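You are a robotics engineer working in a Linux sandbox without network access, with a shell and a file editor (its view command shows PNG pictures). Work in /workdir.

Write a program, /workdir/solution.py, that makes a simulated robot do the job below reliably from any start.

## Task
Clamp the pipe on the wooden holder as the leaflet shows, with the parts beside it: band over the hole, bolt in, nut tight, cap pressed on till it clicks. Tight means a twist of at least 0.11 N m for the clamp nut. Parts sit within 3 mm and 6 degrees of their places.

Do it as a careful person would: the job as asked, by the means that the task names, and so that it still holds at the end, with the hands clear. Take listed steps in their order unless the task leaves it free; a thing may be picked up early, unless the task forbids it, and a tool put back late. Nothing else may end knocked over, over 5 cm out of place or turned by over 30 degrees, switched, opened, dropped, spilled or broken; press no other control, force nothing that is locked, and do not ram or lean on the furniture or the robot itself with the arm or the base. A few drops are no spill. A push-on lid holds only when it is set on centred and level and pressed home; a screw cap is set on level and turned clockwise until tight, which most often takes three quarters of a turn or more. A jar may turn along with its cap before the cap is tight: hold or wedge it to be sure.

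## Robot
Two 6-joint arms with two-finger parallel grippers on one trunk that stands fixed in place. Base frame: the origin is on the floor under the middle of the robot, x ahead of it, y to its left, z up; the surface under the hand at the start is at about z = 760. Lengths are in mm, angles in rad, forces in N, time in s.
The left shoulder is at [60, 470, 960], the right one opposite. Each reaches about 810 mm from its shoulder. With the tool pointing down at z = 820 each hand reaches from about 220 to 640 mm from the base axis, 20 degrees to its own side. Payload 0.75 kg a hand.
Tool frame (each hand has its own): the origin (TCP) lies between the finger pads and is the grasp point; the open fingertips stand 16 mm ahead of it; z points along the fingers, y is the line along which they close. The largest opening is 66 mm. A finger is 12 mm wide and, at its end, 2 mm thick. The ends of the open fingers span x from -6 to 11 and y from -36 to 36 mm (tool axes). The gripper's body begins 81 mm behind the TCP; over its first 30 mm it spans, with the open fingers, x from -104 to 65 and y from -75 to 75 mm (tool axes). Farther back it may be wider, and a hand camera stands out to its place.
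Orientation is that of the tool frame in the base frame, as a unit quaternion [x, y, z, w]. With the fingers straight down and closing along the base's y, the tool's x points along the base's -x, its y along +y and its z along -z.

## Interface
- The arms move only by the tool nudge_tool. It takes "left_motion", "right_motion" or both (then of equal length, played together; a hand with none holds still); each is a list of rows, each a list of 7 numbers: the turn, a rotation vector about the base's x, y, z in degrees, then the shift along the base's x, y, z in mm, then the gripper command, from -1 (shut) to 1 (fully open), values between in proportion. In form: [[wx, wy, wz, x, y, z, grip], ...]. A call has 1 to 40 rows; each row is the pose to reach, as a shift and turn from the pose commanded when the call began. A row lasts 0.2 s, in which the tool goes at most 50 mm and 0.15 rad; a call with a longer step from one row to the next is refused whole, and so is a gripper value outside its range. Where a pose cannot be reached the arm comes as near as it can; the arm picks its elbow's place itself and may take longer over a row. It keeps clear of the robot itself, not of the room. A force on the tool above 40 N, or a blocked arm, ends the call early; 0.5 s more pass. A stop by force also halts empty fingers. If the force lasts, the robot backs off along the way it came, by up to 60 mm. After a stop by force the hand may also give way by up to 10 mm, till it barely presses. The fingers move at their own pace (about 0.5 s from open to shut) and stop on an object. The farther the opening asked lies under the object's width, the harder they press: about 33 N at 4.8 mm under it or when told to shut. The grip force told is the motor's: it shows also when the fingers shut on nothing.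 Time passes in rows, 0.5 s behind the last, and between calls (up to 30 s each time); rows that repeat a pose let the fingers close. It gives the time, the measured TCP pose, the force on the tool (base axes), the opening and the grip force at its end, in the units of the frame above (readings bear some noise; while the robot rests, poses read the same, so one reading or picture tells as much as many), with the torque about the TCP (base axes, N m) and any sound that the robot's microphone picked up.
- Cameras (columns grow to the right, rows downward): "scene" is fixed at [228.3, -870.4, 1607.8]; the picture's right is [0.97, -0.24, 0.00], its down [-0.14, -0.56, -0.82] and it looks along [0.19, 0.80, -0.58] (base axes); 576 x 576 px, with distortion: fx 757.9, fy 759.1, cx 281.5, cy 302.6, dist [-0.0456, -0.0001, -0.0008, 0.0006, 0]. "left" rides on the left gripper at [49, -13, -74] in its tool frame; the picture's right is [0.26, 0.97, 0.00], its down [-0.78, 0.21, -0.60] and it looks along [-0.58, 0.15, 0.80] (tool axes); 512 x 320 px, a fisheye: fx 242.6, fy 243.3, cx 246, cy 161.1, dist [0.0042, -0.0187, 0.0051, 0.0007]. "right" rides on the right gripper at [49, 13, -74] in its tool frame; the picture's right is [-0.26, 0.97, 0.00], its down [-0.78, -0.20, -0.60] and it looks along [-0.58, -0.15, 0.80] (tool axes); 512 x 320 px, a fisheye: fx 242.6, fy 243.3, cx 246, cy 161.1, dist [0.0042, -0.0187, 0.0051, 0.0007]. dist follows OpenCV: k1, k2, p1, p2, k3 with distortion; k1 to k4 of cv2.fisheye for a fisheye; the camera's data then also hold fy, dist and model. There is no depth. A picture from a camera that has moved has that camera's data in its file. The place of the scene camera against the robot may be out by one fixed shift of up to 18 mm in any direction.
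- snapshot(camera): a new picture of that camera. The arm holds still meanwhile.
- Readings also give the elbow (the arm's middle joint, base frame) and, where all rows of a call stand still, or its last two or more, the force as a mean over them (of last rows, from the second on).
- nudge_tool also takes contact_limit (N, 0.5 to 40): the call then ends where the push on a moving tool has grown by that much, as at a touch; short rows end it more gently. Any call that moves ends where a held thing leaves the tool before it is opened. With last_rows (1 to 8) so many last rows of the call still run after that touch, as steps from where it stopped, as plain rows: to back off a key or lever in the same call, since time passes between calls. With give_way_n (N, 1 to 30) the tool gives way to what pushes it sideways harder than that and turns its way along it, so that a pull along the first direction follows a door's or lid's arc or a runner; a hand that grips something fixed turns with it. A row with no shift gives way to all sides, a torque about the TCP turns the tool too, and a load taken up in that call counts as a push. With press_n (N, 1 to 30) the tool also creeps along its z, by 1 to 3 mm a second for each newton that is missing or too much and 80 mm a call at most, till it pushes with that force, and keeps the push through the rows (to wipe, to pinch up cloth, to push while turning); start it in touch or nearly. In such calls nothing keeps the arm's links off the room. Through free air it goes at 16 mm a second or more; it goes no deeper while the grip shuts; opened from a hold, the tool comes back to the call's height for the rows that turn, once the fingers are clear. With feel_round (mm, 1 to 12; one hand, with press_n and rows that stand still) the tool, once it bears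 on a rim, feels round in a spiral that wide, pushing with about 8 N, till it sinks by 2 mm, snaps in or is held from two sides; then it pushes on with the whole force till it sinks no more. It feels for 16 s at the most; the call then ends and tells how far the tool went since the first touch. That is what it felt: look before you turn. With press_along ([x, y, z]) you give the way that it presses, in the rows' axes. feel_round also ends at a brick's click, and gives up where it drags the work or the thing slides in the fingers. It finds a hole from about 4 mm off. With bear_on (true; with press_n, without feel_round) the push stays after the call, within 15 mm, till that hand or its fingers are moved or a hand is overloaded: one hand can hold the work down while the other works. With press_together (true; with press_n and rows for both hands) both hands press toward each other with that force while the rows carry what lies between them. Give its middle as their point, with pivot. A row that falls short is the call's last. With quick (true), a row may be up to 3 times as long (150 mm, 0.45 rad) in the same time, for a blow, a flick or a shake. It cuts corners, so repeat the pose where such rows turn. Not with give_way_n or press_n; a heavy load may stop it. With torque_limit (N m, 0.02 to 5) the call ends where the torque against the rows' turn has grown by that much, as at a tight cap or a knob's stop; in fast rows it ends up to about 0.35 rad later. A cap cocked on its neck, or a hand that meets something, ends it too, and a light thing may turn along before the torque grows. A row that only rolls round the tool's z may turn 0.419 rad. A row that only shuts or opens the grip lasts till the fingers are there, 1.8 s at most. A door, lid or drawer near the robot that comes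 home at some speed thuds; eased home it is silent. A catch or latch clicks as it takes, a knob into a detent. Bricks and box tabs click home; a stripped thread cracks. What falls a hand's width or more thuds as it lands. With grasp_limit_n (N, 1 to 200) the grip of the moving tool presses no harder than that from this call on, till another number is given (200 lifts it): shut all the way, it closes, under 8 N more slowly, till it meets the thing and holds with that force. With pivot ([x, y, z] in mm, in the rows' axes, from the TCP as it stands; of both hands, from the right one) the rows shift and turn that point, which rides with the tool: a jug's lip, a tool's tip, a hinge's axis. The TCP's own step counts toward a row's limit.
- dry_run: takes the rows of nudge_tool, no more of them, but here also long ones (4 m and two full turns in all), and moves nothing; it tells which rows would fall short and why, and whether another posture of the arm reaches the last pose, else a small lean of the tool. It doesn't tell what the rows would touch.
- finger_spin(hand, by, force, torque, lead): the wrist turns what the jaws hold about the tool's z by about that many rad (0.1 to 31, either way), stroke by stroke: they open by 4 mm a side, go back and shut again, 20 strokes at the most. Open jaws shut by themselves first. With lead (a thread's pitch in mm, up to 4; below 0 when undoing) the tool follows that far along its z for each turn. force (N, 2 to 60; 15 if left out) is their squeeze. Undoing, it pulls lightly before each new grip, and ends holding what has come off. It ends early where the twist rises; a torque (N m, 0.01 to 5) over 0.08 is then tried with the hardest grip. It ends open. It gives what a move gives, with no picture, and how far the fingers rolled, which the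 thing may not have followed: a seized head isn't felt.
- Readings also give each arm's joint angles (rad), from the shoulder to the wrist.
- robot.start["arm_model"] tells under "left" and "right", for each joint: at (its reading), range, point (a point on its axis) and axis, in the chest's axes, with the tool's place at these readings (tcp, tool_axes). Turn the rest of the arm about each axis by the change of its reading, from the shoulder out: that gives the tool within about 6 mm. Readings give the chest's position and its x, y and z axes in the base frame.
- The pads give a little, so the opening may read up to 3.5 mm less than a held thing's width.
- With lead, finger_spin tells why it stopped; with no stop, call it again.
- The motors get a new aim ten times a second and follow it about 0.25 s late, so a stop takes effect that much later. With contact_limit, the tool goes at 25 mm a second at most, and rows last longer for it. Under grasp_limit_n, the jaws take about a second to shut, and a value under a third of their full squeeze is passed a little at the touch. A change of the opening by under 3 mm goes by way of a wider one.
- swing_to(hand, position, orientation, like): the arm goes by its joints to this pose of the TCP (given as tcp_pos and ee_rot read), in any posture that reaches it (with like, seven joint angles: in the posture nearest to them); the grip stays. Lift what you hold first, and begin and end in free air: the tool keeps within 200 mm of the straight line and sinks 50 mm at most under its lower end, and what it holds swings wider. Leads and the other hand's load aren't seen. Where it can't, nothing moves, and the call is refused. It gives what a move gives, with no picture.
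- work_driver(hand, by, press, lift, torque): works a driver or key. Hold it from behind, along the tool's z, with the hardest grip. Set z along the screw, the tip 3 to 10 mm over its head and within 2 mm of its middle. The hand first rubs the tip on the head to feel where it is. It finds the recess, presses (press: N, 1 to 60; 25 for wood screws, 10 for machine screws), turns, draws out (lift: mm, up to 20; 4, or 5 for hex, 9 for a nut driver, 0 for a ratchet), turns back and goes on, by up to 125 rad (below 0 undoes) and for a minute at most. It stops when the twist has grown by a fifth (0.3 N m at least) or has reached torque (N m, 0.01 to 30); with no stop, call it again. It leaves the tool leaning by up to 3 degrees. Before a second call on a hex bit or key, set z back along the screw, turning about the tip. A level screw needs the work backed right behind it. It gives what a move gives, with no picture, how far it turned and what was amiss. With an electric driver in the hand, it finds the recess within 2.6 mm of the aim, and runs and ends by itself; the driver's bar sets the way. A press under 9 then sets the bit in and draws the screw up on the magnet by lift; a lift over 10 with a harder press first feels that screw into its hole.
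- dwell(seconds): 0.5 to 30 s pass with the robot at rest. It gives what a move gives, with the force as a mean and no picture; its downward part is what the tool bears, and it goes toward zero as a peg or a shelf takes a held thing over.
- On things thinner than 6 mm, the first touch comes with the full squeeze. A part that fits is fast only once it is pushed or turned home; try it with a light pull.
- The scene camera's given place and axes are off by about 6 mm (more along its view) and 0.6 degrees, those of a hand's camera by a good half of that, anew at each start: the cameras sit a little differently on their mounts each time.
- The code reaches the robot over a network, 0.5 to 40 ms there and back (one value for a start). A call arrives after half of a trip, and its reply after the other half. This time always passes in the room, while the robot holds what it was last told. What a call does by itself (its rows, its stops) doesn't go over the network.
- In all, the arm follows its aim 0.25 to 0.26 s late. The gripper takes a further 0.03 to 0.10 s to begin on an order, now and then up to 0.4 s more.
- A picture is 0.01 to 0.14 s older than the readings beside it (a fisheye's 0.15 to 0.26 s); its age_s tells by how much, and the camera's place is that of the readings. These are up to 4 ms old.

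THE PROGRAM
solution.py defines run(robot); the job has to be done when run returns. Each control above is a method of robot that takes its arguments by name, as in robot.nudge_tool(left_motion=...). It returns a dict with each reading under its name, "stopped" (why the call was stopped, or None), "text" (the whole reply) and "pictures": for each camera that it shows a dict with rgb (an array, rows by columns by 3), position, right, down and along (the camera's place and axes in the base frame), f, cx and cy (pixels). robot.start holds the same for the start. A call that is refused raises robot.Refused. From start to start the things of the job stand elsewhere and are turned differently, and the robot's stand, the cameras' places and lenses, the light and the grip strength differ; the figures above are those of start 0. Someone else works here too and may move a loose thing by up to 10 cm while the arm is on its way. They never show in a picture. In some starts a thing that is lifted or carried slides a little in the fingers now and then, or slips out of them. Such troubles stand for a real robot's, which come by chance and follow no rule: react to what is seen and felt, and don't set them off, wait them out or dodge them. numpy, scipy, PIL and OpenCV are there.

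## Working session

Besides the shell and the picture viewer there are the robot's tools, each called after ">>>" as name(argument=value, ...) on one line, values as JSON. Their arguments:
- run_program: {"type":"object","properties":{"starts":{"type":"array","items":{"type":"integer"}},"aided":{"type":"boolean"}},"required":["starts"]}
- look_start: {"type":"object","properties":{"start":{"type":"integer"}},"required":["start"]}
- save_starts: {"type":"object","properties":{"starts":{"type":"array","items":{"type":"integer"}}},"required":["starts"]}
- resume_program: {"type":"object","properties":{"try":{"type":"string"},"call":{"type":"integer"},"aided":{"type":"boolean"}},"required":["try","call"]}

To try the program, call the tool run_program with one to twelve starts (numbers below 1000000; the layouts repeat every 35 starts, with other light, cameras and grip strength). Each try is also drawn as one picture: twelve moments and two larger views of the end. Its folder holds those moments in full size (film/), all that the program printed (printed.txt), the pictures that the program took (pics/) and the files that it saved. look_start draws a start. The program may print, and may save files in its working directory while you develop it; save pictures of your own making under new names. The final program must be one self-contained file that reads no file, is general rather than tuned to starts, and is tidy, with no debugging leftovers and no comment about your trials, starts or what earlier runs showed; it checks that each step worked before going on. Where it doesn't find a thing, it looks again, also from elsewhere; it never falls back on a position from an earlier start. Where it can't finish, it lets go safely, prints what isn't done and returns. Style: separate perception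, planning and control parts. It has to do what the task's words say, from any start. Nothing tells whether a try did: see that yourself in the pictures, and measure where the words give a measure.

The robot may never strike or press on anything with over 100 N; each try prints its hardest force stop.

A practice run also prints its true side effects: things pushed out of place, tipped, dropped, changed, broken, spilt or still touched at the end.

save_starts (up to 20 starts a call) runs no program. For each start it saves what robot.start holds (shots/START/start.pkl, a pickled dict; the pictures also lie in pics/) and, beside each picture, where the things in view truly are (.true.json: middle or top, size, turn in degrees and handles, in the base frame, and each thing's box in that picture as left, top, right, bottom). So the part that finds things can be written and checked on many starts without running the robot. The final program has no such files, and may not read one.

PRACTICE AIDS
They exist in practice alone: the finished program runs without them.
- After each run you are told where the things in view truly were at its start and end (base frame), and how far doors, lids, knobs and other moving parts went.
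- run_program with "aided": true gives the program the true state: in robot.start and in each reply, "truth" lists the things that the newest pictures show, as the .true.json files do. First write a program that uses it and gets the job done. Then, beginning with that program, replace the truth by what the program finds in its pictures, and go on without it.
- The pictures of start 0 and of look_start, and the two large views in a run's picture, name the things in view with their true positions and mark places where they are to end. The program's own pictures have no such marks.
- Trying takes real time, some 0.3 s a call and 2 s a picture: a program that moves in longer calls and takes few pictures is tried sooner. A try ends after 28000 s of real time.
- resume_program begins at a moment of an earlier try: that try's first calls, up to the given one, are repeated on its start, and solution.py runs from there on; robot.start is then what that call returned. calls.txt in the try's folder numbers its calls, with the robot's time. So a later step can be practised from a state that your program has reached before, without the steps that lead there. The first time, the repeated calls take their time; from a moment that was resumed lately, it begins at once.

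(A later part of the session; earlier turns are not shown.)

```bash
cd /workdir && cat src/d_kinematics.py src/e_belief.py src/f_eyes.py src/h_plan.py src/k_control.py
```

```text
# ======================================================================================
# Geometry of the arms
# ======================================================================================

SIDES = ('left', 'right')
SHOULDERS = {'left': np.array([60.0, 470, 960]), 'right': np.array([60.0, -470, 960])}
UPPER_ARM, FOREARM, HAND = np.array([59.55, 0, 300]), 300.0, 199.7
JOINT_LOW = np.array([-2.9, -1.7, 0.40, -2.2, 0.15, -2.95])
JOINT_HIGH = np.array([2.9, 1.195, 2.75, 2.2, 2.1, 2.95])
DOWN = np.diag([-1.0, 1.0, -1.0])


def joints_of(side, reply):
    """The six joint angles of a reply, signed alike for both arms."""
    q = np.array(reply[side + '_joint angles'], float)[[0, 1, 3, 4, 5, 6]]
    return q * (-1, 1, 1, -1, 1, -1) if side == 'left' else q


def chain(side, q):
    """The tool's pose, the joints' places, and each joint's motion as (shift, turn) columns."""
    at, rot, places, axes = SHOULDERS[side], np.eye(3), [], []
    for angle, axis, link in zip(q, (Z, Y, Y, Z, Y, Z),
                                 (0 * Z, UPPER_ARM, FOREARM * Z, 0 * Z, 0 * Z, HAND * Z)):
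        places.append(at)
        axes.append(rot @ axis)
        rot = rot @ turn(axis * angle)
        at = at + rot @ link
    return pose(at, rot), np.array(places), np.hstack([np.cross(places, axes), axes]).T


def forward(side, q):
    return chain(side, q)[0]


def solve(side, tools):
    """Joint angles for one tool pose or a stack of them; beyond reach the elbow is straight."""
    tools = np.asarray(tools)
    rot = tools[..., :3, :3]
    x, y, z = np.moveaxis(tools[..., :3, 3] - HAND * rot[..., 2] - SHOULDERS[side], -1, 0)
    waist, out = np.arctan2(y, x), np.hypot(x, y)
    upper, skewed = np.linalg.norm(UPPER_ARM), np.arctan2(UPPER_ARM[0], UPPER_ARM[2])
    bend = np.arccos(np.clip((out ** 2 + z ** 2 - upper ** 2 - FOREARM ** 2)
                             / (2 * upper * FOREARM), -1, 1))
    lean = np.arctan2(out, z) - np.arctan2(FOREARM * np.sin(bend), upper + FOREARM * np.cos(bend))
    forearm = Rotation.from_euler('ZY', np.stack([waist, lean + bend], -1)).as_matrix()
    m = np.swapaxes(forearm, -1, -2) @ rot
    return np.stack([waist, lean - skewed, bend + skewed, np.arctan2(m[..., 1, 2], m[..., 0, 2]),
                     np.arccos(np.clip(m[..., 2, 2], -1, 1)),
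                     np.arctan2(m[..., 2, 1], -m[..., 2, 0])], -1)


def joint_room(q):
    """How far the nearest joint is from the end of its useful range; below 0 out of reach."""
    return np.minimum(q - JOINT_LOW, JOINT_HIGH - q).min(-1)

# ======================================================================================
# Perception: one Kalman filter for the arms' hidden errors and the places of the things
# ======================================================================================

JOINT_OFFSETS = np.diag([20, 22, 25, 45, 30, 60.0]) ** 2 * 1e-6
WOBBLE = spread(0.9, 0.3)   # what joint offsets leave unexplained; it changes with the posture
MOUNT_ERROR = spread(2.8, 0.35)
FIT_ERROR = spread(0.15, 0.15)


class Belief:
    """A tree of frames: each tool hangs on its arm, and cameras and things on any frame."""

    def __init__(self):
        self.slots, self.parents, self.values, self.joints = {}, {}, {}, {}
        self.cov = np.zeros((0, 0))

    def add_arm(self, side, q, mount):
        self.joints[side] = q
        self.put(side + ' arm', None, np.zeros(6), JOINT_OFFSETS)
        self.put(side, side + ' arm', np.eye(4), WOBBLE)
        self.put(side + ' camera', side, mount, MOUNT_ERROR)

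    def put(self, name, parent, value, cov):
        """Sets a frame anew, forgetting all that was known of it."""
        if name not in self.slots:
            self.slots[name] = slice(len(self.cov), len(self.cov) + 6)
            self.cov = np.pad(self.cov, (0, 6))
        slot = self.slots[name]
        self.parents[name], self.values[name] = parent, value
        self.cov[slot], self.cov[:, slot] = 0, 0
        self.cov[slot, slot] = cov

    def loosen(self, name, cov):
        self.cov[self.slots[name], self.slots[name]] += cov

    def moved(self, side, q):
        way = np.linalg.norm(q - self.joints[side])
        self.joints[side] = q
        kept, slot = np.exp(-way / 1.2 - min(way, 0.02)), self.slots[side]
        self.values[side] = twist_pose(kept * twist_of(self.values[side]))
        self.cov[slot] *= kept
        self.cov[:, slot] *= kept
        self.loosen(side, (1 - kept ** 2) * WOBBLE)

    def _trace(self, name):
        """A frame's pose in the base frame, and how it moves with the filter's state."""
        if name is None:
            return np.eye(4), np.zeros((6, len(self.cov)))
        at, rate = self._trace(self.parents[name])
        if name.endswith(' arm'):
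            side = name.split()[0]
            at, _, rate[:, self.slots[name]] = chain(side, self.joints[side] + self.values[name])
        else:
            at = at @ self.values[name]
            rate[:, self.slots[name]] = adjoint(at)
        return at, rate

    def _relation(self, frame, name):
        (a, rate_a), (b, rate_b) = self._trace(frame), self._trace(name)
        return inverse(a) @ b, adjoint(inverse(b)) @ (rate_b - rate_a)

    def at(self, name, frame=None):
        return self._relation(frame, name)[0]

    def doubt(self, name, frame=None):
        """The covariance of a thing's pose against a frame, in the thing's own axes."""
        rate = self._relation(frame, name)[1]
        return rate @ self.cov @ rate.T

    def hang(self, name, parent):
        """From now on the thing moves with this parent."""
        at, rate = self._relation(parent, name)
        change = np.eye(len(self.cov))
        change[self.slots[name]] = rate
        self.cov = change @ self.cov @ change.T
        self.parents[name], self.values[name] = parent, at

    def learn(self, frame, name, at, info, pull=np.zeros(6)):
        """Takes in that the thing was found at this pose in the frame, with this information."""
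        before, step = dict(self.values), np.zeros(len(self.cov))
        for _ in range(3):
            expected, rate = self._relation(frame, name)
            shared = self.cov @ rate.T
            gain = shared @ np.linalg.inv(np.eye(6) + info @ (rate @ shared + FIT_ERROR))
            step = gain @ (pull + info @ (twist_of(inverse(expected) @ at) + rate @ step))
            for key, slot in self.slots.items():
                self.values[key] = before[key] + step[slot] if key.endswith(' arm') \
                    else before[key] @ twist_pose(step[slot])
        self.cov -= gain @ info @ shared.T
        self.cov = (self.cov + self.cov.T) / 2

    def joints_for(self, side, tools):
        """The joint readings at which the tool truly stands at these poses."""
        return solve(side, np.asarray(tools) @ inverse(self.values[side])) \
            - self.values[side + ' arm']

    def tool_at(self, side, q):
        return forward(side, q + self.values[side + ' arm']) @ self.values[side]

# ======================================================================================
# Perception: looking at things with the hands' cameras
# ======================================================================================


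class Eyes:
    """Takes pictures and brings what they show into the belief."""

    def __init__(self, robot, belief, arms):
        self.robot, self.belief, self.arms = robot, belief, arms

    def picture(self, side, data=None):
        """A picture of a hand's camera; open fingers in it show how the camera is mounted."""
        data = data or self.robot.snapshot(camera=side)['pictures'][side]
        picture, camera, gap = Picture(data), side + ' camera', self.arms[side].gap
        picture.camera = camera
        if gap > 20 and not self.arms[side].holding:
            fit = locate(picture, finger_edges(gap), self.belief.at(side, camera),
                         self.belief.doubt(side, camera) + spread(0.3, 0.1), tries=600, keep=1)
            if fit.support > 0.5:
                self.belief.learn(camera, side, fit.at, 0.3 * fit.info, 0.3 * fit.pull)
        picture._maps.clear()
        mask_fingers(picture, self.belief.at(camera, side), gap)
        return picture

    def fit(self, picture, name, extra=0.0):
        belief, camera = self.belief, picture.camera
        others = [(belief.at(other, name), SHAPES[other]) for other in SHAPES
                  if other != name and other in belief.slots]
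        return locate(picture, SHAPES[name], belief.at(name, camera),
                      1.5 * belief.doubt(name, camera) + FIT_ERROR + extra, others)

    def see(self, picture, name, least=0.3):
        """Looks for a thing where it is believed to be; tells whether it was there."""
        fit = self.fit(picture, name)
        seen = fit.support > least and fit.count >= 20
        if seen:
            self.belief.learn(picture.camera, name, fit.at, fit.info, fit.pull)
        return seen

    def find_holder(self, picture):
        """Searches the whole table for the holder."""
        back, found = inverse(self.belief.at(picture.camera)), []
        cov = np.diag([22, 22, 4, 1.5 * DEG, 1.5 * DEG, 5 * DEG]) ** 2
        for x in range(420, 601, 60):
            for y in range(-60, 321, 60):
                at = back @ pose((x, y, TABLE_Z))
                if picture.shows(picture.project(apply(at, [(0, 60, 50), (0, -60, 50)]))).any():
                    found += search(picture, HOLDER, at, cov, keep=1)
        fits = [locate(picture, HOLDER, at, spread(4, 2))
                for _, at in sorted(found, key=lambda f: -f[0])[:3]]
        fit = max(fits, key=lambda f: (f.support - 0.2) * f.count ** 0.5, default=None)
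        if fit is None or fit.support < 0.36 or fit.count < 80:
            return False
        seen = inverse(back) @ fit.at
        self.belief.put('holder', None, pose((*seen[:2, 3], TABLE_Z), turn(Z * yaw_of(seen))),
                        np.diag([100, 100, 0.3, 1e-4, 1e-4, 0.2]) ** 2)
        self.belief.learn(picture.camera, 'holder', fit.at, fit.info, fit.pull)
        return True

# ======================================================================================
# Planning: what is in the way, routes, and places to look from
# ======================================================================================

def balls(radius, *spans):
    """Balls (x, y, z, radius) on a grid; each span is a value or (first, last, count)."""
    grid = np.meshgrid(*(np.linspace(*s) if np.ndim(s) else s for s in spans))
    return np.c_[np.reshape(grid, (3, -1)).T, np.full(grid[0].size, radius)]


BULK = {
    'holder': np.vstack([balls(14, 0, (-66, 150, 16), PIPE_Z),
                         balls(9, (-52, -29, 3), (-20, 20, 4), BLOCK_Z - 9),
                         balls(9, (-54, 27, 6), (-102, 142, 16), 9),
                         balls(11, (-20, 20, 3), (78, 128, 2), 28)]),
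    'band': np.vstack([balls(16, 0, (-26, 26, 5), 0), balls(8, (-41, -20, 3), (-8, 8, 3), 0)]),
    'bolt': np.vstack([balls(10, 0, 0, 1), balls(5.5, 0, 0, (12, 25, 3))]),
    'nut': balls(8.3, 0, 0, 1.5),
    'cap': balls(17.5, 0, 0, (4, 12, 2)),
    'socket': balls(10.5, 0, 0, (5, 56, 6)),
}


def hand_boxes(side, gap):
    """The hand as boxes in the tool frame: their middles and half sizes."""
    g, c = gap / 2, -13 if side == 'left' else 13
    spans = [((-32, 32), (-75, 75), (-115, -78)), ((-104, -30), (-32, 32), (-140, -81)),
             ((30, 66), (c - 19, c + 19), (-115, -66)), ((-38, 38), (-38, 38), (-235, -110))]
    for x, out, z in (((-4, 10), 6, (7, TIP_Z)), ((-8, 12), 11, (-5, 7)), ((-14, 16), 18, (-20, -5)),
                      ((-21, 21), 27, (-40, -20)), ((-28, 26), 42, (-80, -40))):
        spans += [(x, (g, g + out), z), (x, (-g - out, -g), z)]
    spans = np.array(spans, float)
    return spans.mean(2), (spans[..., 1] - spans[..., 0]) / 2


class Planner:
    """Answers where an arm can go, from the belief."""

    def __init__(self, belief, arms):
        self.belief, self.arms = belief, arms

    def other(self, side):
        return SIDES[1 - SIDES.index(side)]

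    def obstacles(self, side, ignore=()):
        belief, other = self.belief, self.other(side)
        found = [np.c_[apply(belief.at(name), bulk[:, :3]), bulk[:, 3]]
                 for name, bulk in BULK.items()
                 if name in belief.slots and name not in ignore and belief.parents[name] != side]
        tool, places, _ = chain(other, belief.joints[other])
        hand = np.vstack([balls(25, 0, (-30, 30, 2), -10), balls(50, (-60, 25, 3), 0, -105),
                          balls(45, 0, (-40, 40, 2), -85), balls(50, 0, 0, -160)])
        limbs = np.vstack([along_line(a, b, 50)[0] for a, b in zip(places[1:3], places[2:4])])
        return np.vstack(found + [np.c_[apply(tool, hand[:, :3]), hand[:, 3] + 10],
                                  np.c_[limbs, np.full(len(limbs), 65)]])

    def room(self, side, tools, gap=None, ignore=(), tips=True):
        """The least distance of the hand from the table and all things, for each pose."""
        tools = np.reshape(tools, (-1, 4, 4))
        middles, halves = hand_boxes(side, self.arms[side].gap if gap is None else gap)
        up = tools[:, 2, :3]
        heights = tools[:, 2, 3:] + up @ middles.T - np.abs(up) @ halves.T - TABLE_Z
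        least = (heights if tips else heights[:, middles[:, 2] < -20]).min(1)
        things = self.obstacles(side, ignore)
        for i, tool in enumerate(tools):
            local = (things[:, :3] - tool[:3, 3]) @ tool[:3, :3]
            near = np.abs(local + (20, 0, 105)).max(1) < 190 + things[:, 3]
            if near.any():
                outside = np.maximum(np.abs(local[near, None] - middles) - halves, 0)
                least[i] = min(least[i], (np.sqrt((outside ** 2).sum(2)).min(1) - things[near, 3]).min())
        return least

    def load_room(self, side, tools):
        """The same for what the hand holds."""
        name = self.arms[side].holding
        if not name:
            return np.full(len(tools), np.inf)
        bulk, things = BULK[name], self.obstacles(side)
        local = apply(self.belief.at(name, side), bulk[:, :3])
        least = []
        for tool in tools:
            points = apply(tool, local)
            apart = np.linalg.norm(points[:, None] - things[:, :3], axis=2) - things[:, 3]
            least.append((np.minimum(apart.min(1), points[:, 2] - TABLE_Z) - bulk[:, 3]).min())
        return np.array(least)

    def reaches(self, side, tools):
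        return joint_room(self.belief.joints_for(side, tools))

    def _sweep(self, side, a, b):
        way = np.linalg.norm(forward(side, a)[:3, 3] - forward(side, b)[:3, 3])
        n = int(max(way / 28, np.abs(b - a).sum() / 0.14, np.linalg.norm(b[:3] - a[:3]) / 0.06)) + 1
        return list(np.linspace(a, b, n + 1)[1:])

    def route(self, side, goal, margin=22.0):
        """Joint readings that lead to a pose, over the things where the direct way is tight."""
        belief, start = self.belief, self.belief.joints[side]
        end = belief.joints_for(side, goal)
        ends = [belief.at(side), goal]
        best = (-np.inf, None)
        for height, back in ((None, 0), (0, 0), (880, 0), (930, 0), (930, 60), (990, 60), (990, 140)):
            stops = [start, end]
            if height is not None:
                over = [pose((-back, 0, max(35, height - t[2, 3]))) @ t for t in ends]
                stops[1:1] = np.clip(belief.joints_for(side, over), JOINT_LOW, JOINT_HIGH)
            path = sum((self._sweep(side, a, b) for a, b in zip(stops, stops[1:])), [])
            tools = np.array(ends + [belief.tool_at(side, q) for q in path])
            room = np.minimum(self.room(side, tools), self.load_room(side, tools))
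            wanted = np.min([np.full(len(tools), margin)] + [
                room[i] - 2 + 0.2 * np.linalg.norm(tools[:, :3, 3] - tools[i, :3, 3], axis=1)
                for i in (0, 1)], 0)
            spare = (room - wanted).min()
            if spare >= 0:
                return path
            best = max(best, (spare, path), key=lambda option: option[0])
        return best[1]

    def view(self, side, target, distance, bearing=None, dip=45.0, stiffness=1.0):
        """A pose from which the camera sees a point, as near the wanted way as can be."""
        belief, rng = self.belief, np.random.default_rng(1)
        if bearing is None:
            bearing = np.arctan2(*(target - SHOULDERS[side])[1::-1]) / DEG * 0.7
        off = rng.standard_normal((500, 4)) * rng.uniform(0.1, 1, (500, 1)) * (45, 20, 18, 0.6)
        off[:, 3] = np.abs(off[:, 3])
        dips = np.clip(dip + off[:, 1], 10, 88)
        rot = Rotation.from_euler('ZYX', np.c_[bearing + off[:, 0], dips, off[:, 2]], True).as_matrix()
        cameras = np.tile(np.eye(4), (len(off), 1, 1))
        cameras[:, :3, :3] = rot @ np.array([Y, Z, X]).T
        cameras[:, :3, 3] = target - rot[..., 0] * distance * (1 + off[:, 3:])
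        tools = cameras @ belief.at(side, side + ' camera')
        cost = ((off / (40 / stiffness, 20 / stiffness, 25, 0.25)) ** 2).sum(1)
        q = belief.joints_for(side, tools)
        cost[(joint_room(q) < 0.02) | (np.abs(q[:, 3]) > 1.7)] = np.inf
        for i in np.argsort(cost):
            if np.isfinite(cost[i]) and self.room(side, tools[i])[0] > 25:
                return tools[i]
        return None

# ======================================================================================
# Control
# ======================================================================================

PLAY = np.array([5.0, 11, 7, 3, 2.5, 5.5]) * 1e-3   # a joint's aim leads by this before it moves
OPEN_GAP = 66.0


class Arm:
    """Moves one arm; poses are true poses of the tool in the base frame."""

    def __init__(self, robot, belief, side):
        self.robot, self.belief, self.side = robot, belief, side
        self.slack, self.holding = np.zeros(6), None
        self.reply = robot.start
        self.grip = float(np.clip(2 * self.gap / OPEN_GAP - 1, -1, 1))
        picture = Picture(robot.start['pictures'][side])
        belief.add_arm(side, self._read(), inverse(forward(side, self._read())) @ picture.told)

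    @property
    def q(self):
        return self.belief.joints[self.side]

    @property
    def tool(self):
        return self.belief.at(self.side)

    @property
    def gap(self):
        return self.reply[self.side + '_finger_gap']

    @property
    def force(self):
        return np.array(self.reply[self.side + '_contact_force'])

    def _read(self):
        """The joint angles, refined by the finer reading of the tool's place."""
        q = joints_of(self.side, self.reply)
        tool, _, motion = chain(self.side, q)
        rate = motion[:3] - skew(tool[:3, 3]) @ motion[3:]
        miss = self.reply[self.side + '_tcp_pos'] - tool[:3, 3]
        return q + rate.T @ np.linalg.solve(rate @ rate.T + 200 ** 2 * np.eye(3), miss)

    def take(self, reply):
        self.reply = reply
        q = self._read()
        way = q - self.q
        self.slack = np.where(np.abs(way) > 0.002, np.sign(way) * PLAY, self.slack)
        self.belief.moved(self.side, q)

    def rows(self, rows, **options):
        """Plays rows of (turn in rad, shift); tells whether they all ran."""
        rows = [[*map(float, np.r_[np.degrees(r), s]), self.grip] for r, s in rows]
        self.take(self.robot.nudge_tool(**{self.side + '_motion': rows}, **options))
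        return not self.reply['stopped']

    def follow(self, path, rest=0, **options):
        """Goes through joint readings, leading each joint by the play of its friction."""
        for part in np.array_split(path, len(path) // 36 + 1):
            before, slack = self.q, self.slack
            start, last, rows = forward(self.side, before + slack), before, []
            for q in part:
                lead = np.sign(q - last) * PLAY - slack
                slack = slack + lead * np.minimum(0.8, np.abs(q - last) / 0.004)
                last = q
                aim = forward(self.side, q + slack)
                rows.append((rotvec_of(aim[:3, :3] @ start[:3, :3].T), aim[:3, 3] - start[:3, 3]))
            self.slack = np.clip(slack + last - before, -PLAY, PLAY)
            if not self.rows(rows + rows[-1:] * rest, **options):
                return False
        return True

    def line(self, goal, pace=20.0, **options):
        """Goes straight to a pose, by pace mm a row."""
        start = self.tool
        way = twist_of(inverse(start) @ goal)
        n = int(max(np.linalg.norm(way[:3]) / pace, np.linalg.norm(way[3:]) / 0.09)) + 1
        tools = [slerp(start, goal, (k + 1) / n) for k in range(n)]
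        return self.follow(self.belief.joints_for(self.side, tools), **options)

    def miss(self, goal, point=(0, 0, 0)):
        """How far a point of the tool is from its goal, with a turn counted at 40 mm."""
        tool = self.tool
        return np.hypot(np.linalg.norm(apply(tool, point) - apply(goal, point)),
                        40 * np.linalg.norm(rotvec_of(goal[:3, :3] @ tool[:3, :3].T)))

    def settle(self, goal, within=1.0, point=(0, 0, 0), tries=8):
        """Corrects what sag and friction leave over, till the tool is at the goal."""
        for _ in range(tries):
            if self.miss(goal, point) < within:
                return True
            self.line(goal, 10.0)
        return self.miss(goal, point) < within

    def set_gap(self, gap, **options):
        self.grip = float(np.clip(2 * gap / OPEN_GAP - 1, -1, 1))
        self.rows([(np.zeros(3), np.zeros(3))] * 2, **options)
        return self.gap
```

```bash
cd /workdir && cat build.py hooks.py x1.py x3.py show.py dev.py tmp/k6.py tmp/t1.py; python3 tmp/t1.py
```

```text
import glob,sys
src=''.join(open(f).read() for f in sorted(glob.glob('/workdir/src/[a-z]_*.py')))
for f in sys.argv[1:]: src+='\n\n'+open(f).read()
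open('/workdir/solution.py','w').write(src)
compile(src,'solution.py','exec')
# ---------------- dev hooks ----------------
import pickle as _pk, copy as _copy, time as _time
np.set_printoptions(precision=2,suppress=True,linewidth=200)
import builtins as _bi
_logf=open('log.txt','w')
def print(*a,**k): _bi.print(*a,**k,file=_logf); _logf.flush()
_D=dict(n=0,pics=[],truth={},calls=0,states={})
class _Robot:
    def __init__(s,r): s._r=r; s.start=r.start; s.Refused=r.Refused; s._note(r.start)
    def _note(s,rep):
        for t in rep.get('truth',[]) or []: _D['truth'][t['name']]=t
    def __getattr__(s,k):
        f=getattr(s._r,k)
        def g(**kw):
            _D['calls']+=1
            rep=f(**kw); s._note(rep)
            head=rep['text'].split('time_s')[0].strip()
            if k!='snapshot' and (rep['stopped'] or head): print('  #%d %s: %s | %s'%(_D['calls'],k,rep['stopped'],head[:400].replace('\n',' ')))
            return rep
        return g
_pic0=Eyes.picture
def _picture(self,side,data=None):
    data=data or self.robot.snapshot(camera=side)['pictures'][side]
    p=_pic0(self,side,data); p.no=_D['calls']; p.side=side
    p.rec=dict(no=p.no,side=side,data=data,gap=self.arms[side].gap,before=_copy.deepcopy(self.belief),after=_copy.deepcopy(self.belief),fits={},truth=dict(_D['truth']))
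    _D['pics'].append(p.rec); return p
Eyes.picture=_picture
_fit0=Eyes.fit
def _fit(self,picture,name,*a,**k):
    f=_fit0(self,picture,name,*a,**k); picture.rec['fits'][name]=f; return f
Eyes.fit=_fit
_see0=Eyes.see
def _see(self,picture,name,*a,**k):
    pre=self.belief.at(name,picture.camera); ok=_see0(self,picture,name,*a,**k); f=picture.rec['fits'].get(name)
    d=twist_of(inverse(pre)@self.belief.at(name,picture.camera))
    if f: print('  #%d %s sees %s %s sup %.2f n %d moved %s %s'%(picture.no,picture.side[0],name,ok,f.support,f.count,d[:3].round(1),(d[3:]/DEG).round(1)))
    picture.rec['after']=_copy.deepcopy(self.belief); return ok
Eyes.see=_see
def _save(): _pk.dump([dict(r,before=r['before'].__dict__,after=r['after'].__dict__,fits={k:v.__dict__ for k,v in r['fits'].items()}) for r in _D['pics']],open('pics.pkl','wb'))
def _tw(t): d=twist_of(t); return '%s %s'%(d[:3].round(1),(d[3:]/DEG).round(1))
def _truth(word): return [t for n,t in _D['truth'].items() if word in n and 'spare' not in n][0]
def _layout():
    import json
    nut=_truth('nut')['centre']
    for s in json.load(open('/workdir/holder_true.json')):
        tt=[t for c in('scene','left','right') for t in json.load(open(f'/workdir/shots/{s}/pics/000_{c}.true.json'))['things'] if t['name']=='clamp nut']
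        if np.allclose(tt[0]['centre'],nut,atol=1.5): return int(s)

def _resume(robot,run,no=None):
    """belief from the last picture at or before call no of an earlier run"""
    R=[r for r in _pk.load(open('/workdir/runs/'+run+'/pics.pkl','rb')) if no is None or r['no']<=no]
    B=Belief();B.__dict__.update(R[-1]['after']);A={}
    for k in SIDES:
        a=A[k]=Arm.__new__(Arm);a.robot,a.belief,a.side,a.slack,a.holding=robot,B,k,np.zeros(6),None
        a.take(robot.start);a.grip=float(np.clip(2*a.gap/OPEN_GAP-1,-1,1))
        for n,p in B.parents.items():
            if p==k and n in SHAPES: a.holding=n;a.grip=-1.0
    _D['truth']=dict(R[-1]['truth'],**_D['truth']);_D['calls']=no or 0
    return B,A
def band_grip(tilt,x=-33,z=-5.5):
    rot=turn(-Y*tilt*DEG)@DOWN
    return pose(np.array([x,0,z])-rot@[TIP_X,0,TIP_Z],rot)
def tube_grip(y,tau,rho,flip,depth=6,x=0):
    rot=turn(-Y*rho*DEG)@turn(X*tau*DEG)@turn(Z*flip*np.pi/2)@DOWN
    return pose(np.array([x,y,0])-rot@[1.5,0,depth],rot)
def run(robot):
    try: job(_Robot(robot))
    finally: _save()
def job(robot):
    B=Belief();A={k:Arm(robot,B,k) for k in SIDES};E=Eyes(robot,B,A);P=Planner(B,A)
    def go(side,goal): return A[side].follow(P.route(side,goal),rest=1)
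    def look(side,*names):
        p=E.picture(side)
        return [E.see(p,n) for n in names]
    print(E.find_holder(E.picture('left',robot.start['pictures']['left'])),B.at('holder')[:3,3])
    for n,w in(('bolt','bolt'),('nut','nut'),('cap','cap'),('socket','socket')):
        t=_truth(w);B.put(n,None,pose((*t['centre'][:2],TABLE_Z),turn(Z*t['yaw']*DEG)),np.diag([5,5,.1,1e-3,1e-3,.1])**2)
    t=_truth('band');b=pose(t['centre'],turn(Z*(t['yaw']+90)*DEG)@turn(Y*-11*DEG))@pose((16,0,0));b[2,3]=TABLE_Z+15.3
    B.put('band',None,b,np.diag([8,8,.5,.005,.01,.1])**2)
    R,L=A['right'],A['left']
    go('left',pose((300,330,1020),DOWN))
    H=lambda *p:apply(B.at('holder'),p)
    for br,dip in((20,50),(60,40)):
        go('right',P.view('right',H(-20,-20,40),200,br,dip));look('right','holder')
    g,wide={15:(tube_grip(-25,0,0,-1),56),5:(band_grip(5,-25,-7),56),19:(tube_grip(-23,30,0,1),56),31:(tube_grip(-23,25,0,-1),56),12:(tube_grip(0,0,0,1,9,-15.5),66)}[_layout()]
    print('reach',P.reaches('right',[B.at('band')@g,B.at('holder')@ON_PIPE@g]))
    R.set_gap(wide)
    for back in(70,25):
        goal=B.at('band')@g@pose((0,0,-back))
        go('right',goal) if back==70 else R.line(goal)
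        R.settle(goal,2);look('right','band','holder')
    goal=B.at('band')@g
    R.line(goal@pose((0,0,-6)),10);print(R.settle(goal@pose((0,0,-4)),1),_D['calls']);look('right','band')
    goal=B.at('band')@g
    print(R.settle(goal,1,tries=4),_tw(inverse(goal)@R.tool),R.force)
    print('gap',R.set_gap(0),R.reply['right_finger_force'],R.force)
    B.hang('band','right');R.holding='band';B.loosen('band',spread(1.5,2))
    print('in hand',_tw(g@B.at('band','right')))
    R.line(pose((0,0,50))@R.tool,rest=4);B.loosen('band',spread(1,4));ok=look('right','band')[0];print('in hand',_tw(g@B.at('band','right')),R.gap,_truth('band'))
    if not ok or abs(_truth('band')['tilt']-11)>15: return
    def aim(y): return B.at('holder')@ON_PIPE@pose((0,y,0))@B.at('right','band')
    y0=PIPE_END-38
    go('right',aim(y0-15));R.settle(aim(y0-10),1.5);look('right','holder','band')
    go('left',P.view('left',H(0,PIPE_END+10,PIPE_Z),200,-60,35));look('left','holder','band')
    def rel(): print('band',_tw(inverse(ON_PIPE)@B.at('band','holder')),'sd',np.sqrt(np.diag(B.doubt('band','holder')))*[1,1,1,57,57,57],R.force,'#',_D['calls'])
    rel();R.settle(aim(y0-4),0.6,B.at('band','right')[:3,3]);rel();look('left','holder','band');look('right','holder','band');rel()
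    R.settle(aim(y0-3),0.6,B.at('band','right')[:3,3]);rel()
    for y in(y0+2,y0+8,y0+16,y0+40,-40,-15,0):
        ok=R.line(aim(y),4,contact_limit=14,rest=1);rel();look('left','holder','band');rel()
        if not ok: break
    else:
        R.settle(aim(0),1);rel();look('right','holder','band')
        R.set_gap(wide);B.hang('band','holder');R.holding=None;B.loosen('band',spread(1,4))
        look('left','holder','band');rel()
        R.line(R.tool@pose((0,0,-60)),rest=1);look('right','holder','band');rel()
    robot.snapshot(camera='scene')
def run(robot):
    try: job(_Robot(robot))
    finally: _save()
def job(robot):
    B=Belief();A={k:Arm(robot,B,k) for k in SIDES};E=Eyes(robot,B,A);P=Planner(B,A)
    def go(side,goal): return A[side].follow(P.route(side,goal),rest=1)
    lay=_layout();R=A['right'];L=A['left']
    E.find_holder(E.picture('left',robot.start['pictures']['left']))
    if lay==15:
        t=_truth('leaflet');print(t);c=pose(t['centre'],turn(Z*(t['yaw']+90)*DEG))
        go('right',pose((300,-330,1020),DOWN))
        for y in(35,-35,-100):
            go('left',P.view('left',apply(c,[15,y,40]),140,-10,18,3));E.picture('left')
        return
    go('left',pose((300,330,1020),DOWN))
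    rng=np.random.default_rng(0);var={5:0,7:1,19:2,31:3}[lay];out=[]
    for base in (pose((420,-200,900),DOWN),pose((434,10,900),turn(-Y*4*DEG)@DOWN),pose((500,0,900),turn(X*30*DEG)@turn(Z*-np.pi/2)@DOWN)):
        go('right',base);print('q',R.q)
        for k in range(8):
            goal=pose(rng.uniform(-1,1,3)*(10,10,15))@base
            R.line(goal);e=[]
            for it in range(6):
                e.append(np.linalg.norm(R.tool[:3,3]-goal[:3,3]))
                d=goal[:3,3]-R.tool[:3,3];r=rotvec_of(goal[:3,:3]@R.tool[:3,:3].T)
                out.append((R.q,R.slack.copy(),d,r))
                if var==0: R.line(goal,10)
                else:
                    r=r*(np.linalg.norm(r)>0.012)
                    if var==1: R.rows([(r,d)]);continue
                    tool,_,J=chain('right',R.q);J[:3]-=skew(tool[:3,3])@J[3:]
                    way=np.linalg.solve(J,np.r_[d,r]);way[3:]=0
                    lead=(np.sign(way)*PLAY-R.slack)*np.minimum(0.6 if var==2 else 0.9,np.abs(way)/0.002)
                    R.slack=np.clip(R.slack+lead+way,-PLAY,PLAY)
                    # the big joints lead, the wrist keeps the tool's direction
                    lead[3:]=np.linalg.solve(J[3:,3:],-J[3:,:3]@lead[:3])
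                    R.rows([(r,d+J[:3]@lead)])
            print(np.round(e,1),'%.2f'%(np.linalg.norm(r)/DEG))
    _pk.dump(out,open('out.pkl','wb'))
"""python3 show.py rundir [first last | n1,n2] [scale] [zoom name]"""
from dev import *
import sys
def loadrun(d):
    R=pickle.load(open(d+'/pics.pkl','rb'))
    for r in R:
        for k in('before','after'):
            b=Belief();b.__dict__.update(r[k]);r[k]=b
    return R
def recpic(r):
    p=Picture(r['data']);p.camera=r['side']+' camera';mask_fingers(p,r['before'].at(p.camera,r['side']),r['gap']);return p
def items(r,names=None,which='after'):
    B=r[which];cam=r['side']+' camera';N=[n for n in SHAPES if n in B.slots]
    return [(SHAPES[n],B.at(n,cam),[(B.at(o,n),SHAPES[o]) for o in N if o!=n],(0,0,255) if n!='holder' else (255,0,0)) for n in (names or r['fits']) if n in N]
if __name__=='__main__':
    R=loadrun(sys.argv[1]);sel=sys.argv[2];zoom=sys.argv[3] if len(sys.argv)>3 else None
    if '-' in sel: a,b=map(int,sel.split('-'));R=[r for r in R if a<=r['no']<=b]
    else: R=[r for r in R if r['no'] in list(map(int,sel.split(',')))]
    ims=[];raw=os.environ.get('RAW');sc=float(os.environ.get('SC',3 if zoom else 1))
    for r in R:
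        p=recpic(r);it=[] if raw else items(r)
        if zoom:
            c=p.project(apply(r['after'].at(zoom.split(':')[0],p.camera),eval(zoom.split(':')[1]) if ':' in zoom else [0,0,0]))
            ims.append(draw(p,it,sc,c,(400,320),'%d %s'%(r['no'],r['side'])))
        else: ims.append(draw(p,it,sc,label='%d %s'%(r['no'],r['side'])))
    sheet(ims,min(len(ims),int(os.environ.get('COLS',4 if zoom else 3))))
import glob,json,pickle,os,time
_src=''.join(open(f).read() for f in sorted(glob.glob('/workdir/src/[a-z]_*.py')))
exec(compile(_src,'/workdir/tmp/all.py','exec'))
open('/workdir/tmp/all.py','w').write(_src)
np.set_printoptions(precision=2,suppress=True,linewidth=200)
def loadpic(f):
    j=json.load(open(f+'.json')); j['rgb']=cv2.imread(f+'.png')[...,::-1].copy(); return j
def draw(pic,items,sc=3,crop=None,size=None,label='',rot=True):
    """items: (solids, at, others[, colour])"""
    im=cv2.resize(pic.rgb[...,::-1].copy(),None,fx=sc,fy=sc,interpolation=cv2.INTER_CUBIC);allp=[]
    for it in items:
        e=Edges(it[0],inverse(it[1])[:3,3],it[2]);px=pic.project(apply(it[1],e.points));ok=pic.shows(px);allp.append(px)
        for p,o in zip(px,ok):
            cv2.circle(im,tuple(int(v) for v in ((p+.5)*sc-.5)*16),int(16*1.0),(it[3] if len(it)>3 else (0,0,255)) if o else (120,120,0),-1,cv2.LINE_AA,4)
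    if crop is not None:
        c=np.vstack(allp[:1]).mean(0) if crop is True else crop
        im=cv2.getRectSubPix(im,(int(size[0]),int(size[1])),tuple(float(v) for v in np.round((np.array(c)+.5)*sc)+.5))
    if rot: im=im[::-1,::-1].copy()
    cv2.putText(im,label,(3,14),0,0.5,(0,0,0),3);cv2.putText(im,label,(3,14),0,0.5,(0,255,255),1)
    return im
def sheet(ims,cols,out='/workdir/tmp/a.png'):
    ims=list(ims)
    while len(ims)%cols: ims.append(ims[0]*0)
    cv2.imwrite(out,np.vstack([np.hstack(ims[i:i+cols]) for i in range(0,len(ims),cols)]))
def calibrate_geometry(make,g,free,data,iters=4,verbose=True):
    """data: list of dict(pic,at,prior,cov,others,args); make(g,*args)->solids"""
    for it in range(iters):
        H=np.eye(len(free))*0.3;b=np.zeros(len(free));sup=[]
        for d in data:
            args=d.get('args',());S=make(g,*args);oth=d.get('others',())
            f=refine(d['pic'],S,d['at'],d['prior'],d['cov'],oth);d['at']=f.at;d['fit']=f;sup.append(f.support)
            eye=inverse(f.at)[:3,3];e=Edges(S,eye,oth);e.keep(d['pic'].shows(d['pic'].project(apply(f.at,e.points))))
            px,n,mo=linearise(d['pic'],e,f.at);rate=np.einsum('ni,nij->nj',n,mo)
            off,st=edge_candidates(d['pic'],e,px,n,5);bel=st/(1+(off/(2.5 if it<iters-2 else 1.3))**2)**2;k=bel.argmax(1);i=np.arange(len(k));w=bel[i,k]*e.weights;r=off[i,k]
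            J=[]
            for name in free:
                g2=dict(g);g2[name]+=0.002;S2=make(g2,*args)
                P=np.vstack([x[0] for s in S2 if s.weight for x in s.edges(eye)]);P0=np.vstack([x[0] for s in S if s.weight for x in s.edges(eye)])
                if len(P)!=len(P0): J.append(np.zeros(len(px)));continue
                idx=np.abs(e.points[:,None]-P0[None]).sum(2).argmin(1) if name==free[0] or 'idx' not in d else d['idx'];d['idx']=idx
                J.append(np.einsum('ni,ni->n',d['pic'].project(apply(f.at,P[idx]))-px,n)/0.002)
            d.pop('idx',None)
            J=np.array(J).T;Wp=np.linalg.inv(d['cov']);away=twist_of(inverse(d['prior'])@f.at)
            A=rate.T@(rate*w[:,None])+Wp;B=rate.T@(J*w[:,None]);a=rate.T@(w*r)-Wp@away
            H+=J.T@(J*w[:,None])-B.T@np.linalg.solve(A,B);b+=J.T@(w*r)-B.T@np.linalg.solve(A,a)
        s=np.linalg.solve(H,b)
        for n_,v in zip(free,s): g[n_]+=float(v)
        if verbose: print(it,'sup %.3f'%np.mean(sup),'step %.2f'%np.abs(s).max())
    print(' '.join('%s=%.2f(%.2f)'%(n_,g[n_],v) for n_,v in zip(free,np.sqrt(np.diag(np.linalg.inv(H))))))
    return g
def nominal_mount(side):
    sg=1 if side=='left' else -1
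    al=np.array([-0.577,0.153*sg,0.8023]);rt=np.array([0.256*sg,0.9667,0])
    return pose([48.4,-13*sg,-73.6],Rotation.from_matrix(np.array([rt,np.cross(al,rt),al]).T).as_matrix())
def handpic(f,gap=66.1,mount=None):
    side='left' if 'left' in os.path.basename(f) else 'right'
    pic=Picture(loadpic(f))
    if mount is None:
        M=nominal_mount(side);mount=inverse(locate(pic,finger_edges(gap),inverse(M),carried(M,spread(2.8,0.3))).at);pic._maps={}
    mask_fingers(pic,mount,gap);pic.mount=mount;pic.side=side
    return pic
import sys; sys.path.insert(0,'/workdir')
from dev import *
from scipy.optimize import least_squares
D=[];n=0
for s in (4,5,8,18,30):
    V=pickle.load(open(f'runs/007_start{s}/views.pkl','rb'));st=pickle.load(open(f'shots/{s}/start.pkl','rb'))
    for side in SIDES:
        W=[v[1] for v in V if v[0]==side]
        R0=Rotation.from_quat(st[side+'_ee_rot']).as_matrix()
        for a,b in zip(W,W[1:]):
            q=joints_of(side,b['last']);qa=joints_of(side,a['last'])
            # direction of the last part of the move
            T=pose(b['p'],b['R']);Tp=slerp(pose(a['p'],a['R']),T,0.85);d=solve(side,T)-solve(side,Tp)
            D.append((n,side,b['p'],b['R']@R0.T@DOWN,q,d))
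        if W: print(s,side,joints_of(side,st),rotvec_of(R0@DOWN.T)*1e3)
        n+=bool(W)
def feats(side,q):
    T,pl,M=chain(side,q)
    f=lambda p:-(M[2]+np.cross(M[3:].T,p)[:,2])/1000
    a=f(pl[3]);a[3:]=0;b=f(apply(T,[0,0,-110]));c=f(apply(T,[-100,0,-110]))-b;e=f(pl[2]);e[2:]=0
    return a,b,c,e
F=[np.array(feats(d[1],d[4])) for d in D]
def res(x):
    off=x[:3*n].reshape(n,3);k=x[3*n:3*n+24].reshape(4,6);pl=x[3*n+24:]
    r=[]
    for d,f in zip(D,F):
        qc=solve(d[1],pose(d[2]+off[d[0]],d[3]))
        r.append((d[4]-qc)*1e3-(k*f).sum(0)+pl*np.clip(d[5]/0.02,-1,1))
    return np.r_[np.ravel(r),0.003*k.ravel()]
s=least_squares(res,np.zeros(3*n+30),loss='soft_l1',f_scale=4);x=s.x
print(x[:3*n].reshape(n,3));print(x[3*n:3*n+24].reshape(4,6),x[3*n+24:]);r=s.fun[:-24].reshape(-1,6);print(r.std(0),np.median(np.abs(r),0))
k=x[3*n:3*n+24].reshape(4,6);S=np.array([(k*f).sum(0) for f in F]);print(S.mean(0),S.std(0))
import json,numpy as np
H=json.load(open('holder_true.json'))
for s,h in H.items():
    T={t['name']:t for c in('scene','left','right') for t in json.load(open(f'shots/{s}/pics/000_{c}.true.json'))['things']}
    def d(p): return '%3d/%3d'%(np.hypot(p[0]-60,p[1]-470),np.hypot(p[0]-60,p[1]+470))
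    o='%2s (%3d,%3d) %s |'%(s,h[0],h[1],d([h[0]-33,h[1]]))
    for n in('steel band clamp','short carriage bolt','clamp nut','white end cap','tall socket'):
        if n in T:
            c=T[n]['centre'];o+=' (%4d,%4d) %s'%(c[0]-h[0],c[1]-h[1],d(c) if n!='tall socket' else '')+(' y%4d'%(T[n]['yaw_deg']+90 if 'yaw_deg' in T[n] else T[n].get('yaw',0)+90) if 'band' in n else '')+' |'
    print(o)
 0 (517,109) 556/718 | ( 122,-200) 806/692 y  -6 | (-158, -79) 531/582 | ( -82, -92) 588/614 | (-118,-168) 628/532 | (-111,  47)  |
 1 (517,109) 556/718 | (  20,-160) 707/635 y -27 | ( -69,-130) 625/593 | ( -92, -36) 539/654 | (   0,-331) 829/520 | ( -76,  81)  |
 2 (517,  9) 626/640 | (   0,-211) 812/529 y -38 | ( -82, -78) 656/549 | (-160, -37) 579/532 | (-148,-187) 717/425 | (-135,  26)  |
 3 (517,109) 556/718 | (  32,-157) 713/646 y  -6 | ( -74,-171) 655/559 | ( -80,  74) 473/754 | ( -19,-247) 749/549 | (-144,  64)  |
 4 (567,209) 541/828 | (  24,-238) 729/691 y   6 | (-131, -17) 467/761 | ( -79,  53) 475/848 | ( -52,-233) 671/637 | (-118, 105)  |
 5 (467,  9) 593/608 | (  18,-154) 748/535 y -20 | ( -78, -93) 644/507 | (-168,-144) 650/411 | ( -50,-280) 822/408 | ( -82, -27)  |
 6 (467,-40) 632/569 | ( 101,-163) 844/574 y   1 | ( -71,-165) 754/427 | ( -74,  72) 550/602 | (   6,-198) 821/474 | (-111,  26)  |
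 7 (467,  9) 593/608 | ( 105,-170) 813/598 y -10 | (-117, -70) 605/501 | ( -92,  64) 506/628 | ( -78,-261) 793/394 | (-109, 134)  |
 8 (467, 59) 555/648 | ( 102,-146) 755/637 y  12 | ( -93, -45) 553/576 | ( -38,-127) 652/545 | (  15,-334) 856/465 | (-168,  33)  |
 9 (517,109) 556/718 | (  34,-155) 712/649 y  20 | ( -71,-124) 619/596 | ( -86,  24) 500/708 | ( -37,-332) 810/487 | ( -72, 122)  |
10 (517,109) 556/718 | (  37,-200) 748/623 y   1 | (-159,-106) 553/559 | (-120,-193) 648/512 | ( -32,-311) 795/502 | (-139,  20)  |
11 (517,209) 497/801 | ( -46,-171) 596/653 y -38 | (-159, -59) 437/687 | ( -88, -87) 507/697 | (-149,-310) 648/480 | ( -73,  46)  |
12 (517, 59) 590/678 | ( -64,-186) 714/521 y -28 | (-154,-199) 681/448 | (-125, -62) 577/572 | ( -13,-280) 821/509 | (-123,   5)  |
13 (467, 59) 555/648 | (  70,-203) 778/578 y   5 | ( -16,-174) 703/528 | (-130,   4) 491/601 | ( -87,-162) 656/486 | (-127,  49)  |
14 (517,209) 497/801 | (  18,-169) 641/697 y -19 | (-123,-120) 506/651 | (-127, -75) 470/688 | (-152,-229) 577/543 | ( -76,  95)  |
15 (467,  9) 593/608 | ( -41,-193) 749/464 y -23 | (-158, -45) 563/500 | (-109,   8) 541/571 | (-130,-330) 838/314 | (-118, -95)  |
16 (517,109) 556/718 | (  16,-249) 772/577 y   1 | (-157,-143) 586/529 | (-146,  82) 417/731 | (-107,-200) 661/515 | ( -72, 147)  |
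17 (517, 59) 590/678 | (  67,-186) 795/627 y -23 | ( -73,  25) 543/674 | (-117,  57) 490/678 | ( -55,-163) 700/543 | (-123,   0)  |
18 (467,109) 519/690 | (  31,-189) 703/587 y   7 | (-118,-115) 556/546 | (-161,   3) 433/632 | (-143,-230) 647/437 | ( -89,  16)  |
19 (467,  9) 593/608 | (  53,-143) 759/570 y -27 | (-142,-138) 655/431 | ( -51,-121) 682/504 | (-151, -79) 597/474 | (-136,  -4)  |
21 (517, 59) 590/678 | (  16,-182) 759/587 y  30 | ( -83, -92) 626/575 | ( -94,-148) 666/526 | (-140,-305) 783/388 | (-123, -44)  |
22 (517,159) 525/759 | (  64,-222) 746/661 y -24 | (-133,-188) 594/547 | ( -88,-124) 570/625 | ( -41,-126) 603/652 | (-124,   5)  |
23 (517, 59) 590/678 | ( -61,-160) 694/541 y   3 | (-150, -87) 585/538 | (-165,  78) 442/674 | (  55,-214) 808/601 | ( -81, -44)  |
24 (517,109) 556/718 | (  67,-186) 758/655 y  23 | (-100,-172) 641/541 | (-117, -77) 554/606 | (-118,-230) 681/486 | (-113, 136)  |
25 (567,159) 566/788 | (  49,-241) 784/678 y  -5 | (-134,-116) 566/634 | (-148,  47) 445/766 | (-137,-199) 630/567 | (-108,  60)  |
26 (517,109) 556/718 | (  85,-166) 756/682 y -20 | (-180,-114) 549/541 | ( -92, -55) 553/638 | (-110,-251) 703/477 | (-135,  14)  |
27 (517,159) 525/759 | (  57,-180) 711/683 y -11 | (-160, -41) 460/658 | (-172,-123) 519/580 | (-111,-120) 552/615 | ( -94, -61)  |
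28 (467, 59) 555/648 | (  76,-148) 739/615 y  -1 | ( -51,-131) 648/533 | (-121, -79) 567/533 | (-127,-238) 706/403 | (-151,  62)  |
29 (517,109) 556/718 | (  16,-214) 745/598 y   0 | (-141,-153) 603/530 | ( -95,  68) 465/742 | ( -96,-216) 680/511 | ( -94, -56)  |
30 (517,109) 556/718 | (  50,-220) 771/622 y -36 | (-110,  42) 470/712 | (-161, -59) 513/598 | ( -77,-232) 704/514 | (-123, 140)  |
31 (467,  9) 593/608 | (  53,-171) 782/554 y  15 | (-113,-256) 774/369 | (-117,  43) 507/598 | (-144,-310) 814/312 | (-117,  90)  |
32 (467,109) 519/690 | (  64,-199) 732/605 y -15 | (-102, -24) 491/633 | ( -83, -72) 540/601 | ( -47,-189) 657/530 | ( -79,  31)  |
33 (467,-40) 632/569 | (  96,-106) 796/598 y  32 | (-130,-101) 671/429 | (-156,  68) 508/557 | ( -67,-215) 801/401 | (-123, -21)  |
34 (517,209) 497/801 | ( -21,-150) 599/685 y -10 | (-111, -38) 457/728 | ( -93,-143) 543/647 | (-112,-341) 693/482 | ( -81, 153)  |
```

View /workdir/start0/pics/000_scene.png

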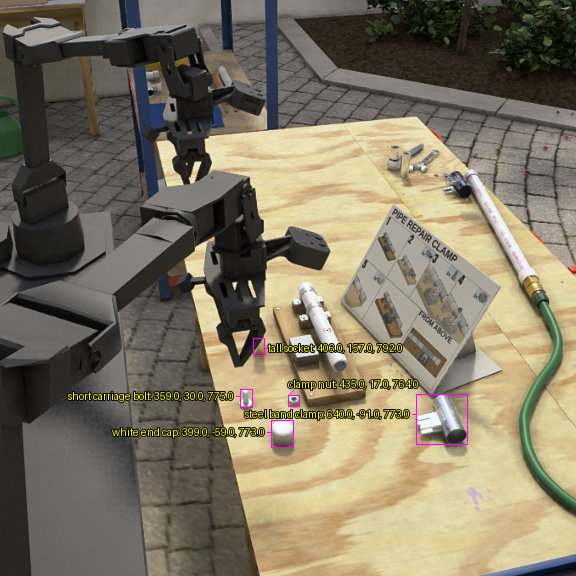

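```bash
cd /workdir && cat runs/012_start15/log.txt; RAW=1 SC=1.5 COLS=2 python3 show.py runs/012_start15 0-100; ls runs/012_start15 runs/012_start15/pics
```

```text
{'name': 'clamp leaflet', 'centre': [651.0, 39.0, 854.0], 'size': [300.0, 148.0, 187.0], 'yaw': -90.0, 'tilt': 0, 'foot_top_z': [760.0, 947.0]}
runs/012_start15:
calls.txt
film
film.png
log.txt
pics
pics.pkl
printed.txt
solution.py

runs/012_start15/pics:
000_left.json
000_left.png
000_right.json
000_right.png
000_scene.json
000_scene.png
004_left.json
004_left.png
007_left.json
007_left.png
009_left.json
009_left.png
```

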